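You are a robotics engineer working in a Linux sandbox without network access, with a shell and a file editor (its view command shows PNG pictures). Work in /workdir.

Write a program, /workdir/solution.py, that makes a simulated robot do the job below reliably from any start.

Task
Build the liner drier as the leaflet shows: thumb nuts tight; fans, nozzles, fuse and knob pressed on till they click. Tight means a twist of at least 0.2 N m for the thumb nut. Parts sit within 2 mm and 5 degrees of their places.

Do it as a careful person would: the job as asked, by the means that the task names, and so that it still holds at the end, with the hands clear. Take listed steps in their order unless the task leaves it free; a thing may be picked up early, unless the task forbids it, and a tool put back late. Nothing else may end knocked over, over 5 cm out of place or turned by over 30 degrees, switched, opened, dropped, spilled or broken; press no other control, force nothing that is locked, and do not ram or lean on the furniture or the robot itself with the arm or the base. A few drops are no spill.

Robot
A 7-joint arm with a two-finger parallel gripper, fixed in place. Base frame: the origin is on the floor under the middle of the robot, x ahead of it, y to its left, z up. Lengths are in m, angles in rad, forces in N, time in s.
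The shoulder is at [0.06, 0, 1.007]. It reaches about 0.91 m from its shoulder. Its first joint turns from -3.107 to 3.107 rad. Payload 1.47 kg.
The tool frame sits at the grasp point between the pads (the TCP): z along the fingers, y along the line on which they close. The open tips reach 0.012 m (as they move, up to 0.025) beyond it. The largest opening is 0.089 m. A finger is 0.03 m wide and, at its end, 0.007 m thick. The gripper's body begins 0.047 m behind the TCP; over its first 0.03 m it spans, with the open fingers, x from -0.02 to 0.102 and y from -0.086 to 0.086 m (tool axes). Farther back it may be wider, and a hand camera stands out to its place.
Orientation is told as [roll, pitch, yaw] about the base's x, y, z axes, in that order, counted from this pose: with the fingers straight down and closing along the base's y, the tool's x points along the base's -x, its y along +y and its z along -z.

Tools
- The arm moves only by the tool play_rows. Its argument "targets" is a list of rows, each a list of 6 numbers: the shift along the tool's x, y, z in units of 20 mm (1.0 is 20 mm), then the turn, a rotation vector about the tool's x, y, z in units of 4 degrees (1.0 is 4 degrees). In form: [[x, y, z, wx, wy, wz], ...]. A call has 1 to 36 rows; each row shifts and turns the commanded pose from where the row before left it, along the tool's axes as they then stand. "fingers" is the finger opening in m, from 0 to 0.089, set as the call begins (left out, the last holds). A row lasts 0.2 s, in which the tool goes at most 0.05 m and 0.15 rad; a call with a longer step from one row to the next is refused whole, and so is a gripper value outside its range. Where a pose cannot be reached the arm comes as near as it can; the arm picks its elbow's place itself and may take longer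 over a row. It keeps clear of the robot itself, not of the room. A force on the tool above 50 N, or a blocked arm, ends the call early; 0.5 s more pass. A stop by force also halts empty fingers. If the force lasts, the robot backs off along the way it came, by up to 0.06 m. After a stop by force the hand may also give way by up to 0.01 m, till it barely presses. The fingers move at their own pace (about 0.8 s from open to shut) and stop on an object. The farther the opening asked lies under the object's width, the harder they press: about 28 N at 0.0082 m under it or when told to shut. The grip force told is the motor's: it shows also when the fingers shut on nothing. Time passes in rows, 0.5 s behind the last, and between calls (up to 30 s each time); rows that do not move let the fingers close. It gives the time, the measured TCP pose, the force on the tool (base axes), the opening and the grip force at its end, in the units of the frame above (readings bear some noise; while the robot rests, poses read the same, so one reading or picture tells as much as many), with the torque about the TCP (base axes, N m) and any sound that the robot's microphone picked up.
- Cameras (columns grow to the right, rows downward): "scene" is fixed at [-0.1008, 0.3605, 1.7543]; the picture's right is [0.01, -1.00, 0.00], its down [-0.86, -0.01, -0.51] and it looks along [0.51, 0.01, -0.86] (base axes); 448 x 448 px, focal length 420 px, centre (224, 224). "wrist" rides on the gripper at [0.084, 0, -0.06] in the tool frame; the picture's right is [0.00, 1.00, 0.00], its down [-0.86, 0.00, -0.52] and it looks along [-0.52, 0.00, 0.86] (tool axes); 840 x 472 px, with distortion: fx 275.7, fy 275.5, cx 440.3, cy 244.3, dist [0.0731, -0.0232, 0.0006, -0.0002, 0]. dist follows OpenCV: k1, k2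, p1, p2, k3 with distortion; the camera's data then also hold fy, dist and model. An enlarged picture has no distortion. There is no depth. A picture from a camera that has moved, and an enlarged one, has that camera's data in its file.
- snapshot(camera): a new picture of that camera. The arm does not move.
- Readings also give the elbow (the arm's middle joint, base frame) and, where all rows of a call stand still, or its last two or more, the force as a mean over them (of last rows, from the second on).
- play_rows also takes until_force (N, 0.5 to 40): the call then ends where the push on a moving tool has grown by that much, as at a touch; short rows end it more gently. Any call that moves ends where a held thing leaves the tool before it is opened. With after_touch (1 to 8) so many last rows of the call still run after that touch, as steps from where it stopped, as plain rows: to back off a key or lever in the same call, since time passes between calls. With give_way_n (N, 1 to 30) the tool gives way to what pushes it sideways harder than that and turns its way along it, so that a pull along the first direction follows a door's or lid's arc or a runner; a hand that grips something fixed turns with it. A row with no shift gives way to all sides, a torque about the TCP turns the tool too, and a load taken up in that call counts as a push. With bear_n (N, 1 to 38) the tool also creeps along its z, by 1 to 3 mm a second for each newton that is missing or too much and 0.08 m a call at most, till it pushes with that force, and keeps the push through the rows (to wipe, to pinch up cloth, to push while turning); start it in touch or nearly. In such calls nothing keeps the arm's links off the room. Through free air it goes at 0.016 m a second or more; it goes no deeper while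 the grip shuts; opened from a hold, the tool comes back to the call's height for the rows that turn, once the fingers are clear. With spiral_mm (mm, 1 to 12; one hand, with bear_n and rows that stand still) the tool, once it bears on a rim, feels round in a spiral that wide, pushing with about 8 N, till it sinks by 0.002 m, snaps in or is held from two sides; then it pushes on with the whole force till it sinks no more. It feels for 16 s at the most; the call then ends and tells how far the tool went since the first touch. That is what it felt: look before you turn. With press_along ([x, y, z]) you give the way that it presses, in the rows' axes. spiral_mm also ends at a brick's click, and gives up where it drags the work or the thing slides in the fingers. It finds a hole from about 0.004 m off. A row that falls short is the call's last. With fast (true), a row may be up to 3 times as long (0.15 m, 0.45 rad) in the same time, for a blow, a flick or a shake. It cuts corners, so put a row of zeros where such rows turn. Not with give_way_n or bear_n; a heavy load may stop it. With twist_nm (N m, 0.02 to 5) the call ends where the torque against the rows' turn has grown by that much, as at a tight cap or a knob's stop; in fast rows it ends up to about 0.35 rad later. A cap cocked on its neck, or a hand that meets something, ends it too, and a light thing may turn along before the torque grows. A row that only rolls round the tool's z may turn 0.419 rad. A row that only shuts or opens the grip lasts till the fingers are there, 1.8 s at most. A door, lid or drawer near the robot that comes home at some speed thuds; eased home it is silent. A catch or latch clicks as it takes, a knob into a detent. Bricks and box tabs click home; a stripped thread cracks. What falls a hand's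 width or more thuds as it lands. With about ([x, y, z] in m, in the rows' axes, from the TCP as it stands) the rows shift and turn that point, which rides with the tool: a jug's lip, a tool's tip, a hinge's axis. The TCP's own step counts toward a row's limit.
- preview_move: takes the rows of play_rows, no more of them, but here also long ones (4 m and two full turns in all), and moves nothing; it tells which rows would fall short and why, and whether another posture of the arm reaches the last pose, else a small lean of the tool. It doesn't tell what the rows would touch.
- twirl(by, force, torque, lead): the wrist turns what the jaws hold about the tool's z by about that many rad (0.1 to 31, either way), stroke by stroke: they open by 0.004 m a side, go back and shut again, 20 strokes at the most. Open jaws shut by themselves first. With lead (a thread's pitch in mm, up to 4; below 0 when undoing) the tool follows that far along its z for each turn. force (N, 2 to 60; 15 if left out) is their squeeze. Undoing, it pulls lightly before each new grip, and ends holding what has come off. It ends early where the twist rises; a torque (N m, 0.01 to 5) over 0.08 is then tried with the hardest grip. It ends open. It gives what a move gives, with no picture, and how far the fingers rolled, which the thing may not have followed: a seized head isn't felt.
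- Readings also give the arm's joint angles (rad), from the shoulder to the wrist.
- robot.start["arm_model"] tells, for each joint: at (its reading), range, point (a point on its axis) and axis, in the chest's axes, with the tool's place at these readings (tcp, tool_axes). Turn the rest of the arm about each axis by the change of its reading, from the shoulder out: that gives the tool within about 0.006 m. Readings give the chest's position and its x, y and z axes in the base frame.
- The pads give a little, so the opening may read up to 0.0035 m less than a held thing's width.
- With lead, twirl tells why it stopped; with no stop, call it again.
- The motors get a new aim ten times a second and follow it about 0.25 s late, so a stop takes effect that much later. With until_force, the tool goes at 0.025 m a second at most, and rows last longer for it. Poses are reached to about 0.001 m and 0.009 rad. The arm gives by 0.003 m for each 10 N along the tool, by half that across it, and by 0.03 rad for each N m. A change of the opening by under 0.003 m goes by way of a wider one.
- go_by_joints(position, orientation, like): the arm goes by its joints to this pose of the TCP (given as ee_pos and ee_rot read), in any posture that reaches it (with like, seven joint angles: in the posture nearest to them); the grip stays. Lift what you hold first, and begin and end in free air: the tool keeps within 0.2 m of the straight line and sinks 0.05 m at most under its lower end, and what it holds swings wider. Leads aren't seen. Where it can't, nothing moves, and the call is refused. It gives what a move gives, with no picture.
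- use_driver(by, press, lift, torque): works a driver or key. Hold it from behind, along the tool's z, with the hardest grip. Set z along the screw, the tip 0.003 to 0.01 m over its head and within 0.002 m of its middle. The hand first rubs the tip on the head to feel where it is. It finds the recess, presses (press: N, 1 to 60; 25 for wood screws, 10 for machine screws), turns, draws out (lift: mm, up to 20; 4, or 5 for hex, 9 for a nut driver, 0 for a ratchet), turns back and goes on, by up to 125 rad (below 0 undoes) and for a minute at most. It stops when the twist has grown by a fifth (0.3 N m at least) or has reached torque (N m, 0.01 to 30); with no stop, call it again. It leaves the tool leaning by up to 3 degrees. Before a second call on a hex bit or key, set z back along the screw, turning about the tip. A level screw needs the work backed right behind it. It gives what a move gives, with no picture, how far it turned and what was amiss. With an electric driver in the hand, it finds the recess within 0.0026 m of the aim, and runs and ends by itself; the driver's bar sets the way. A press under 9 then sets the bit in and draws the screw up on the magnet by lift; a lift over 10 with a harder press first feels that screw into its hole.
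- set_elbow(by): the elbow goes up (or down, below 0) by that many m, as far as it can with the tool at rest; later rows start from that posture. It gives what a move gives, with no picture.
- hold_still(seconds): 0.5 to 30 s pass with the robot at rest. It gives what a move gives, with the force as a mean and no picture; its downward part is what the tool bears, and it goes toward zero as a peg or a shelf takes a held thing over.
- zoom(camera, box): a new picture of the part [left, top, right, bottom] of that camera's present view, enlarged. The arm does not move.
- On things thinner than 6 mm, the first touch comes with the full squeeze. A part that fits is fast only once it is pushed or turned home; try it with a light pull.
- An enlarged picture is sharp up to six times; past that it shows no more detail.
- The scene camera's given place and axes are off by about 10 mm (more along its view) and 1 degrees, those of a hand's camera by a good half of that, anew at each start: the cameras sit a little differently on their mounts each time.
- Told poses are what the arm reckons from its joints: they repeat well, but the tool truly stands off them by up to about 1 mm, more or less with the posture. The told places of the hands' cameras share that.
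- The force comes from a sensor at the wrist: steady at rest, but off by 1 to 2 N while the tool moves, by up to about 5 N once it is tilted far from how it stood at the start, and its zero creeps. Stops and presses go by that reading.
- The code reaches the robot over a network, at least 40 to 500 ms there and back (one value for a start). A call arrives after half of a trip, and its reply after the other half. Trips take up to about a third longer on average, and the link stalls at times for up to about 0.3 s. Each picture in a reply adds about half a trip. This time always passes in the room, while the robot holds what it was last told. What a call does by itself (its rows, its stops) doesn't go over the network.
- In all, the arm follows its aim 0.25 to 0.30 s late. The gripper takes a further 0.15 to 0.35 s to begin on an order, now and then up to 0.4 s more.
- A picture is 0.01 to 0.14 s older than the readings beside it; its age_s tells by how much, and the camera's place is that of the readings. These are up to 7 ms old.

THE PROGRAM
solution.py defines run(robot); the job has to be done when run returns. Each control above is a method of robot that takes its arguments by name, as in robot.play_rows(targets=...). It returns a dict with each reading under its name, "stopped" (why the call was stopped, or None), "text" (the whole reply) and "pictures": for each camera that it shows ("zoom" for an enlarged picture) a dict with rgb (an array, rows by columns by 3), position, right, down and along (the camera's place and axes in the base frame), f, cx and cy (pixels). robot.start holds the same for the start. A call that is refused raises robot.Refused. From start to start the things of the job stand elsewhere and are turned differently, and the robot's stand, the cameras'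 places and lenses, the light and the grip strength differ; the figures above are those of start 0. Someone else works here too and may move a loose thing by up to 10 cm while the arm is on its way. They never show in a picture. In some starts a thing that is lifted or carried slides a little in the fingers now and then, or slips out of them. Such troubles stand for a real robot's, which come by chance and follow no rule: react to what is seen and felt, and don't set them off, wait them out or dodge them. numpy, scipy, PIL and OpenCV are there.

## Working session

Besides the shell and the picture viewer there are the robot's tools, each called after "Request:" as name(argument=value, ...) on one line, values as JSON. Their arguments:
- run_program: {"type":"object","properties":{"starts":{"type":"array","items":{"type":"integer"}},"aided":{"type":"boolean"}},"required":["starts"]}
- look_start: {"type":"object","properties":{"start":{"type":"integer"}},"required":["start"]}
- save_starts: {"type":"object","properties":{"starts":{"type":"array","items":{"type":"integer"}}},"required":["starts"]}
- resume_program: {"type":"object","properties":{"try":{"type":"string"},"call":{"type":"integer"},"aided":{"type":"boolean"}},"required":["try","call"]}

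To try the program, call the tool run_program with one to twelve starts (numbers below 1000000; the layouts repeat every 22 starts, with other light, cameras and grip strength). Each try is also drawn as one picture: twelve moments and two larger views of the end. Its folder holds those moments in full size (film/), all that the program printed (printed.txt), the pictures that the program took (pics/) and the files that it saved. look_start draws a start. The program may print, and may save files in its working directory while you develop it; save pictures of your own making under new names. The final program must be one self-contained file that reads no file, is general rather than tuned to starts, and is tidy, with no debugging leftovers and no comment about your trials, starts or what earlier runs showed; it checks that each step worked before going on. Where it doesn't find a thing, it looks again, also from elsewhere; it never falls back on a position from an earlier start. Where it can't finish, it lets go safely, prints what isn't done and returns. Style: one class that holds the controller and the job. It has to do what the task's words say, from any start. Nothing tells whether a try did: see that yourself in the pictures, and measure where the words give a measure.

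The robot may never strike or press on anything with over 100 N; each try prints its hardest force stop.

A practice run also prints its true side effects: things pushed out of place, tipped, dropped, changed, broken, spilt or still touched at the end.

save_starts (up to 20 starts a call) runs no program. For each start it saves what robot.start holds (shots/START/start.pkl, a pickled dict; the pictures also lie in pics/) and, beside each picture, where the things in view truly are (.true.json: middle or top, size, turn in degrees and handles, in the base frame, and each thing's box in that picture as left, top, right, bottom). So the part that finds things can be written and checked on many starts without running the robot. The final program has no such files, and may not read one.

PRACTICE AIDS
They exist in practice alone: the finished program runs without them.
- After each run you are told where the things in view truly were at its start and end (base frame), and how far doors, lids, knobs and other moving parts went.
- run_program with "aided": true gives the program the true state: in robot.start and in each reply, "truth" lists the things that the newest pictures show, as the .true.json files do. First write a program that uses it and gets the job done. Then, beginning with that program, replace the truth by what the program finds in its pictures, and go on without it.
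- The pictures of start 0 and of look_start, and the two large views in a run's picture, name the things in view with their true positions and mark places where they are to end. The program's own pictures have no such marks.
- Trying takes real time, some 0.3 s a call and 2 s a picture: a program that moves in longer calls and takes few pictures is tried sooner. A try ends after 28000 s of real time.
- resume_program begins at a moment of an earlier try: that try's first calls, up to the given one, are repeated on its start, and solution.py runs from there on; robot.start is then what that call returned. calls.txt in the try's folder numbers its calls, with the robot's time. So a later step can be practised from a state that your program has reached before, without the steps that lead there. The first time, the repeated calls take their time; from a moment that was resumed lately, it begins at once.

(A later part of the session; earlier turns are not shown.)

View /workdir/v/a.png

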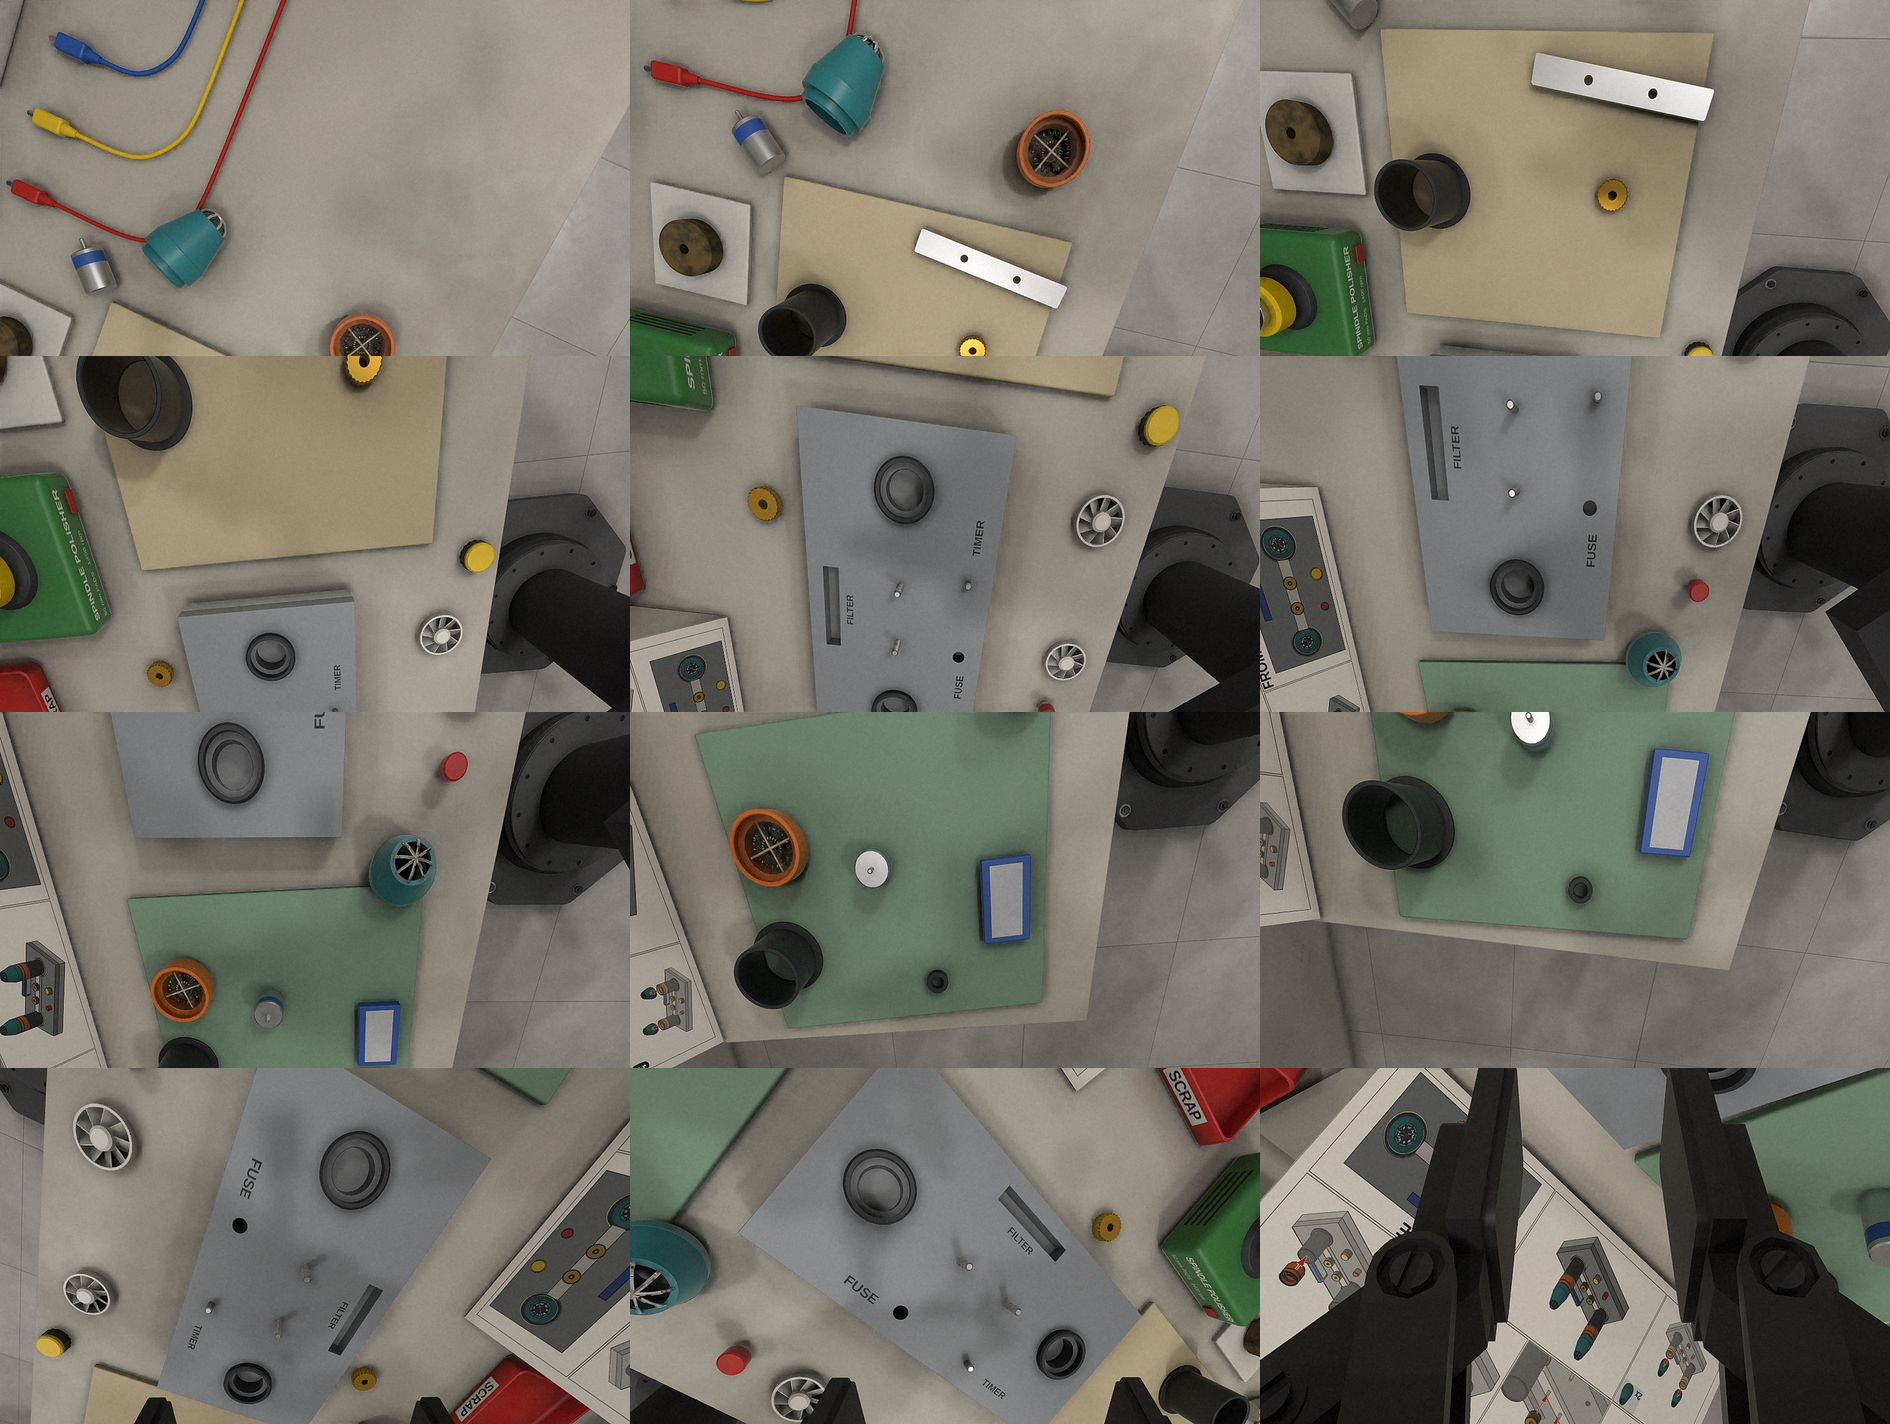

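```bash
cd /workdir && ls && wc -l src/*.py && cat src/a_geo.py src/b_models.py
```

```text
__pycache__
build.sh
dev.py
lib0.py
lib1.py
mont.py
pics
rect.py
runs
shots
solution.py
src
start0
t1.py
t2.py
t3.py
t3b.py
t4.py
v
  173 src/a_geo.py
   50 src/b_models.py
  113 src/c_fit.py
   60 src/d_arm.py
   37 src/e_find.py
   26 src/f_map.py
  114 src/g_job.py
  573 total
"""Builds the liner drier as its leaflet shows.

Every part is known by its shape. The program finds the parts by fitting these shapes to the edges in
the hand camera's pictures, plans each grip against a height map of the bench, measures the part again
in the fingers, sets it in its place by feel and checks it there before it goes on.
"""
from types import SimpleNamespace as Record

import cv2
import numpy as np
from scipy import ndimage
from scipy.optimize import least_squares
from scipy.spatial.transform import Rotation

MM = 1e-3
X, Y, Z = np.eye(3)
inv, norm, rad = np.linalg.inv, np.linalg.norm, np.radians


# ---------------------------------------------------------------- poses (4 x 4 matrices)

def unit(v):
    return v / np.maximum(norm(v, axis=-1, keepdims=True), 1e-12)


def turn(vector):
    return Rotation.from_rotvec(vector).as_matrix()


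def turn_of(matrix):
    return Rotation.from_matrix(matrix[:3, :3]).as_rotvec()


def heading(angle):
    return np.stack([np.cos(angle), np.sin(angle), np.zeros_like(angle)], axis=-1)


def pose(origin=(0, 0, 0), axes=np.eye(3)):
    matrix = np.eye(4)
    matrix[:3, :3], matrix[:3, 3] = axes, origin
    return matrix


def carry(matrix, points):
    return points @ matrix[:3, :3].T + matrix[:3, 3]


def shifted(matrix, by):
    return pose(by) @ matrix


def nudged(matrix, step):
    """The pose shifted by step[:3] and turned about its own origin by step[3:6], in base axes."""
    return pose(matrix[:3, 3] + step[:3], turn(step[3:6]) @ matrix[:3, :3])


def swing(start, end):
    """The shortest turn that takes one direction to another."""
    axis = np.cross(start, end)
    if norm(axis) < 1e-9:
        axis = np.cross(start, X if abs(start[0]) < 0.9 else Y)
    return turn(unit(axis) * angle_between(start, end))


def angle_between(a, b):
    return np.arccos(np.clip(np.sum(unit(a) * unit(b), axis=-1), -1, 1))


def wrap(angle):
    return (angle + np.pi) % (2 * np.pi) - np.pi


# ---------------------------------------------------------------- shapes (given in mm, kept in m)
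# A shape is a set of solids with the edges that a camera may see on them. An edge sample is a row of
# nine numbers: its place, its direction, and the way out of the solid.

def line(start, end, out=Z, spacing=3.0):
    start, end = np.array(start, float), np.array(end, float)
    count = int(np.clip(norm(end - start) / spacing, 3, 40))
    places = start + np.outer((np.arange(count) + 0.5) / count, end - start)
    return np.hstack([places * MM, np.tile(np.r_[unit(end - start), unit(np.array(out, float))], (count, 1))])


def circle(radius, centre, out=(0, 1)):
    count = int(np.clip(3 * radius, 16, 48))
    spoke = heading(np.arange(count) * 2 * np.pi / count + radius)
    return np.hstack([(spoke * radius + centre) * MM, np.cross(Z, spoke), unit(spoke * out[0] + Z * out[1])])


def rectangle(x, y, z, out=Z):
    corners = [(x[0], y[0], z), (x[1], y[0], z), (x[1], y[1], z), (x[0], y[1], z)]
    return np.vstack([line(corners[i - 1], corners[i], out) for i in range(4)])


def turned(profile, at=(0, 0, 0)):
    """A turned solid from its outline of (radius, height) corners: up the outside, down the inside."""
    profile = np.array(profile, float)
    along = unit(np.roll(profile, -1, axis=0) - profile)
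    normals = np.c_[along[:, 1], -along[:, 0]]
    edges = [circle(r, np.add(at, Z * z), normals[i] + normals[i - 1]) for i, (r, z) in enumerate(profile) if r > 0]
    reach = profile[:, 0].max()
    return Record(profile=profile * MM, normals=normals, at=np.array(at) * MM, edges=np.vstack(edges),
                  low=np.add(at, [-reach, -reach, profile[:, 1].min()]) * MM,
                  high=np.add(at, [reach, reach, profile[:, 1].max()]) * MM)


def block(x, y, z):
    limits, edges = np.array([sorted(x), sorted(y), sorted(z)], float), []
    for axis in range(3):
        for a, b in ((0, 0), (0, 1), (1, 0), (1, 1)):
            sides = np.roll([0, a, b], axis)
            start, out = limits[[0, 1, 2], sides], np.roll([0, 2 * a - 1, 2 * b - 1], axis)
            edges.append(line(start, start + np.eye(3)[axis] * np.ptp(limits[axis]), out))
    return Record(profile=None, edges=np.vstack(edges), low=limits[:, 0] * MM, high=limits[:, 1] * MM)


def shape(*solids, marks=()):
    low, high = np.min([s.low for s in solids], axis=0), np.max([s.high for s in solids], axis=0)
    return Record(solids=solids, edges=np.vstack([s.edges for s in solids] + list(marks)), low=low, high=high,
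                  middle=(low + high) / 2, radius=norm(high - low) / 2)


def outline(solid, eye):
    """Edge samples along the two lines where a turned solid's sides curve out of the eye's sight."""
    rows, eye = [np.empty((0, 9))], eye - solid.at
    for start, end, (nr, nz) in zip(solid.profile, np.roll(solid.profile, -1, axis=0), solid.normals):
        length = norm(end - start)
        cosine = (nr * start[0] - nz * (eye[2] - start[1])) / max(nr * np.hypot(*eye[:2]), 1e-9)
        if nr > 0.1 and length > 2.5 * MM and abs(cosine) < 1:
            count = int(max(3, length / (2 * MM)))
            r, z = (start + np.outer((np.arange(count) + 0.5) / count, end - start)).T
            for side in (-1, 1):
                spoke = heading(np.arctan2(eye[1], eye[0]) + side * np.arccos(cosine))
                fixed = np.tile(np.r_[nr * Z - nz * spoke, nr * spoke + nz * Z], (count, 1))
                rows.append(np.hstack([np.outer(r, spoke) + np.outer(z, Z) + solid.at, fixed]))
    return np.vstack(rows)


def blocked(solid, points, eye):
    """Tells for each point whether the solid lies between it and the eye."""
    rays = eye - points + 1e-12
    near, far = (solid.low - points) / rays, (solid.high - points) / rays
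    hit = np.maximum(np.minimum(near, far).max(axis=1), 0) < np.minimum(np.maximum(near, far).min(axis=1), 1)
    if solid.profile is None or not hit.any():
        return hit
    (px, py, pz), (dx, dy, dz) = (points[hit] - solid.at).T[:, :, None], rays[hit].T[:, :, None]
    (r0, z0), (r1, z1) = solid.profile.T, np.roll(solid.profile, -1, axis=0).T
    flat = np.abs(z1 - z0) < 1e-6
    t = (z0 - pz) / dz
    radius = np.hypot(px + t * dx, py + t * dy)
    crossed = flat & (t > 0) & (t < 1) & ((radius - r0) * (radius - r1) < 0)
    slope = (r1 - r0) / np.where(flat, 1, z1 - z0)
    r, dr = r0 + slope * (pz - z0), slope * dz
    a, b, c = dx * dx + dy * dy - dr * dr, px * dx + py * dy - r * dr, px * px + py * py - r * r
    square = b * b - a * c
    for side in (-1, 1):
        t = (side * np.sqrt(np.maximum(square, 0)) - b) / np.where(a == 0, 1e-15, a)
        crossed |= ~flat & (square > 0) & (t > 0) & (t < 1) & ((pz + t * dz - z0) * (pz + t * dz - z1) < 0)
    hit[hit] = crossed.any(axis=1)
    return hit


def hidden(points, eye, bodies):
    """Tells for each point whether one of the (shape, pose) bodies hides it from the eye."""
    result = np.zeros(len(points), bool)
    for form, place in bodies:
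        back = inv(place)
        local_points, local_eye = carry(back, points), carry(back, eye)
        for solid in form.solids:
            result |= blocked(solid, local_points, local_eye)
    return result


# ---------------------------------------------------------------- the kit, the bench and the hand

BENCH_TOP, BOARD_THICKNESS, BASE_HEIGHT = 0.74, 0.008, 0.045
WELLS, STUDS, FUSE_HOLE, KNOB_SHAFT, SLOT = (-100, 100), (-26, 26), (-35, -58), (35, -58), (0, 60)


def pin(radius, height, at):
    return turned([(0, 0.12), (radius, 0.12), (radius, height - 1.1), (radius - 1, height), (0, height)], (*at, 0))


BASE = shape(block((-144.8, 144.8), (-79.8, 79.8), (-17.7, 0)),
             *[turned([(23, 0.12), (23, 6.7), (19, 7.8), (19, 0.12)], (x, 0, 0)) for x in WELLS],
             *[pin(3, 26.2, (x, 0)) for x in STUDS], pin(3, 12.1, KNOB_SHAFT),
             marks=[circle(14.4, (x, 0, 0)) for x in WELLS]
             + [circle(5.4, (*FUSE_HOLE, 0)), rectangle((-35.65, 35.65), (53.35, 66.65), 0)])

BOARD = shape(block((-125, 125), (-135, 135), (0, 8)))
BOARD_SPACING = 0.62


def tip_reach(width):
    """How far the finger tips stand beyond the TCP at this opening."""
    return np.sqrt(0.055 ** 2 - (width / 2 - 0.009) ** 2) - 0.030


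def finger_blocks(width):
    half, tip = width / 2 / MM, tip_reach(width) / MM
    steps = ((0, 7, 17.5, 0, 15.5), (0, 13.5, 40, 17.5, 15.5), (0, 22, 50, 40, 16), (4, 34, 70, 50, 16))
    return [block((-x, x), (side * (half + inner), side * (half + outer)), (tip - back, tip - front))
            for inner, outer, back, front, x in steps for side in (-1, 1)]


def hand_blocks(width):
    knuckles = max(width / 2 / MM + 42, 62)
    return [block((-21, 21), (-52, 52), (-80, -47)), block((-16, 16), (-knuckles, knuckles), (-95, -47)),
            block((-38, 38), (-55, 55), (-135, -80)), block((-52, -20), (-18, 18), (-110, -62)),
            block((66, 108), (-16, 16), (-85, -47)), block((30, 70), (-8, 8), (-115, -72)),
            block((-45, 45), (-45, 45), (-290, -135))]


def skin(blocks, spacing):
    """Points spread over the faces of blocks."""
    clouds = []
    for solid in blocks:
        ticks = [np.linspace(a, b, int(np.ceil((b - a) / spacing)) + 1) for a, b in zip(solid.low, solid.high)]
        grid = np.stack(np.meshgrid(*ticks, indexing="ij"), axis=-1).reshape(-1, 3)
        clouds.append(grid[np.any(np.isclose(grid, solid.low) | np.isclose(grid, solid.high), axis=1)])
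    return np.vstack(clouds)
```

```bash
cd /workdir && cat src/c_fit.py src/d_arm.py
```

```text
# ---------------------------------------------------------------- pictures and shape fitting

def make_view(picture, screens=()):
    """A picture without distortion, its camera's pose, and the bodies (the fingers) that stand before it."""
    axes = Rotation.from_matrix(np.column_stack([picture["right"], picture["down"], picture["along"]])).as_matrix()
    camera = pose(picture["position"], axes)
    return Record(rgb=np.asarray(picture["rgb"], np.uint8), told=camera, camera=camera, f=picture["f"],
                  centre=np.array([picture["cx"], picture["cy"]]) - 0.5, screens=list(screens), layers={})


def project(view, points):
    """The pixels and depths of points."""
    local = (points - view.camera[:3, 3]) @ view.camera[:3, :3]
    depth = np.maximum(local[..., 2], 1e-3)
    return local[..., :2] / depth[..., None] * view.f + view.centre, depth


def inside(view, pixels, margin=3):
    return np.all((pixels > margin) & (pixels < np.array(view.rgb.shape[1::-1]) - 1 - margin), axis=-1)


def rays_of(view, pixels):
    flat = (np.asarray(pixels, float) - view.centre) / view.f
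    return unit(np.concatenate([flat, np.ones_like(flat[..., :1])], axis=-1) @ view.camera[:3, :3].T)


def on_plane(view, pixels, height):
    rays, eye = rays_of(view, pixels), view.camera[:3, 3]
    return eye + rays * (height - eye[2]) / np.minimum(rays[..., 2:], -1e-3)


def sample(image, pixels):
    """The image's values at pixels (rows by columns by 2)."""
    return cv2.remap(image, pixels.astype(np.float32), None, cv2.INTER_LINEAR, borderMode=cv2.BORDER_CONSTANT)


def gradients(view, stride):
    """The picture's structure tensor (xx, xy, yy) for a search in steps of so many pixels."""
    if stride not in view.layers:
        image = cv2.GaussianBlur(np.log(view.rgb.astype(np.float32) + 25), (0, 0), 0.8 * stride)
        gx, gy = (cv2.Sobel(image, cv2.CV_32F, i, 1 - i, scale=stride / 8) for i in (1, 0))
        view.layers[stride] = np.dstack([(gx * gx).sum(2), (gx * gy).sum(2), (gy * gy).sum(2)])
    return view.layers[stride]


def edge_strength(tensor, nx, ny):
    """How much of an edge with this normal there is: the contrast across it less that along it."""
    xx, xy, yy = tensor[..., 0], tensor[..., 1], tensor[..., 2]
    across = np.maximum(xx * nx * nx + 2 * xy * nx * ny + yy * ny * ny, 0)
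    return np.sqrt(across) - 1.5 * np.sqrt(np.maximum(xx + yy - across, 0))


def visible_edges(form, place, view, screens=()):
    """The shape's edge samples (in its own frame) that the view should show."""
    eye = view.camera[:3, 3]
    local_eye = carry(inv(place), eye)
    edges = np.vstack([form.edges] + [outline(s, local_eye) for s in form.solids if s.profile is not None])
    edges = edges[inside(view, project(view, carry(place, edges[:, :3]))[0])]
    lifted = carry(place, edges[:, :3] + 0.15 * MM * edges[:, 6:])
    return edges[~hidden(lifted, eye, [(form, place), *view.screens, *screens])]


def edges_in_view(view, place, edges):
    """The edge samples' places, pixels, normals in the picture and m per pixel."""
    points = carry(place, edges[:, :3])
    pixels, depth = project(view, points)
    ahead = unit(project(view, points + 0.1 * MM * edges[:, 3:6] @ place[:3, :3].T)[0] - pixels)
    return points, pixels, ahead[:, ::-1] * [-1, 1], depth / view.f


def match_edges(view, place, edges, spread):
    """Looks across each edge sample, about spread (m) far, for the picture's edge. Gives the samples' places,
    how far off their edges are (m), the direction of that, and how much each match counts (0 to 1)."""
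    points, pixels, normals, scale = edges_in_view(view, place, edges)
    width = np.maximum(spread / scale, 0.7)
    stride = int(2 ** np.clip(np.floor(np.log2(np.median(width) / 3)), 0, 3))
    reach = int(min(np.ceil(2.5 * np.median(width) / stride) + 2, 30))
    steps = np.arange(-reach, reach + 1) * stride
    tensor = sample(gradients(view, stride), pixels[:, None] + steps[:, None] * normals[:, None])
    strength = np.maximum(edge_strength(tensor, normals[:, :1], normals[:, 1:]), 0)
    before, here, after = strength[:, :-2], strength[:, 1:-1], strength[:, 2:]
    offsets = steps[1:-1] + stride * 0.5 * (after - before) / np.maximum(2 * here - before - after, 1e-9)
    peak = (here > before) & (here >= after)
    offsets = np.where(peak, offsets, 0)
    worth = peak * here ** 2 / (here ** 2 + 0.025 ** 2) * np.exp(-0.5 * (offsets / width[:, None]) ** 2)
    best = np.arange(len(points)), worth.argmax(axis=1)
    slant = np.sum(normals * (pixels - view.centre), axis=1) / view.f
    across = np.c_[normals, -slant] @ view.camera[:3, :3].T
    return points, offsets[best] * scale, across, worth[best]


def fit(form, place, views, spreads=(2, 1, 0.5, 0.25), hold=(0.02,) * 3 + (1,) * 3, screens=(), anchor=None):
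    """Moves the shape till its edges lie on those in the views. The spreads (mm) narrow the search stage by
    stage; hold tells how far (m and rad, base axes) the pose is expected to lie from anchor, or from its start.
    Gives the pose, the share of the edges that were found, and their count."""
    anchor, stiffness = place if anchor is None else anchor, 1 / np.square(hold)
    found = shown = 0
    for spread in spreads:
        seen = [(view, visible_edges(form, place, view, screens)) for view in views]
        seen = [(view, edges) for view, edges in seen if len(edges) > 5]
        for _ in range(4):
            drift = np.r_[place[:3, 3] - anchor[:3, 3], turn_of(place @ inv(anchor))]
            matrix, vector, found, shown = np.diag(stiffness), -stiffness * drift, 0, 0
            for view, edges in seen:
                points, offsets, across, worth = match_edges(view, place, edges, spread * MM)
                rows = np.c_[across, np.cross(points - place[:3, 3], across)]
                weighted = rows.T * worth / (2 * spread * MM) ** 2
                matrix, vector = matrix + weighted @ rows, vector + weighted @ offsets
                found, shown = found + worth.sum(), shown + len(worth)
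            place = nudged(place, np.linalg.solve(matrix, vector))
    return Record(pose=place, share=found / max(shown, 1), found=found)


# ---------------------------------------------------------------- the arm

SHOULDER = np.array([0.06, 0, 1.007])
UPPER_ARM, FOREARM, FOREARM_BEND, WRIST_OFFSET, HAND_LENGTH = 0.2977, 0.3511, 0.2225, 0.076, 0.247
DOWN = np.diag([-1.0, 1, -1])
OUTWARD = np.diag([1.0, -1, -1])
ROLL_LIMIT = 2.65


def bearing(points):
    return np.arctan2(points[..., 1], points[..., 0] - SHOULDER[0])


def arm_terms(tool):
    """A tool pose as seen along the arm: bearing, radius, height, lean (two numbers) and roll. With no roll
    the camera faces away from the robot; joint 7 ends shortly before it faces the robot."""
    origin = tool[:3, 3]
    local = turn(-Z * bearing(origin)) @ tool[:3, :3]
    lean = swing(-Z, local[:, 2])
    side = lean.T @ local[:, 0]
    return np.r_[bearing(origin), np.hypot(*(origin - SHOULDER)[:2]), origin[2], turn_of(lean)[:2],
                 np.arctan2(side[1], side[0])]


def tool_from(terms):
    angle, radius, height, lean_x, lean_y, roll = terms
    return pose(heading(angle) * radius + [SHOULDER[0], 0, height],
                turn(Z * angle) @ turn([lean_x, lean_y, 0]) @ turn(Z * roll) @ OUTWARD)


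def posture(tools):
    """How the arm would stand, elbow up, for a stack of tool poses: its elbow and wrist, the length it has to
    spare, and the angles of joints 5, 6 and 7."""
    origin, fingers, camera_side = tools[:, :3, 3], tools[:, :3, 2], tools[:, :3, 0]
    neck = origin - HAND_LENGTH * fingers
    forearm = unit(neck - SHOULDER) + 0.3 * Z
    for _ in range(6):
        offset = unit(forearm - fingers * np.sum(forearm * fingers, axis=1, keepdims=True))
        wrist = neck - WRIST_OFFSET * offset
        span, way = norm(wrist - SHOULDER, axis=1, keepdims=True), unit(wrist - SHOULDER)
        level = unit(np.cross(way, Z))
        along = np.clip((UPPER_ARM ** 2 - FOREARM ** 2 + span ** 2) / (2 * span), -UPPER_ARM, UPPER_ARM)
        elbow = SHOULDER + way * along + np.cross(level, way) * np.sqrt(UPPER_ARM ** 2 - along ** 2)
        link = unit(wrist - elbow)
        forearm = link * np.cos(FOREARM_BEND) - np.cross(level, link) * np.sin(FOREARM_BEND)
    hinge = np.cross(offset, fingers)
    return Record(elbow=elbow, wrist=wrist, span=span[:, 0], spare=UPPER_ARM + FOREARM - span[:, 0],
                  twist=angle_between(hinge, -level), bend=angle_between(forearm, fingers),
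                  roll=angle_between(offset, camera_side))


def elbow_up_joints(tool):
    """Roughly the joint angles of the posture that posture() describes."""
    arm = posture(tool[None])
    elbow, wrist = arm.elbow[0] - SHOULDER, arm.wrist[0] - SHOULDER
    around = np.arctan2(wrist[1], wrist[0])
    return [around, np.arctan2(elbow @ heading(around), elbow[2]) - 0.177, 0.0,
            angle_between(elbow, wrist - elbow) + 0.4, 0.0, arm.bend[0], -arm_terms(tool)[5]]
```

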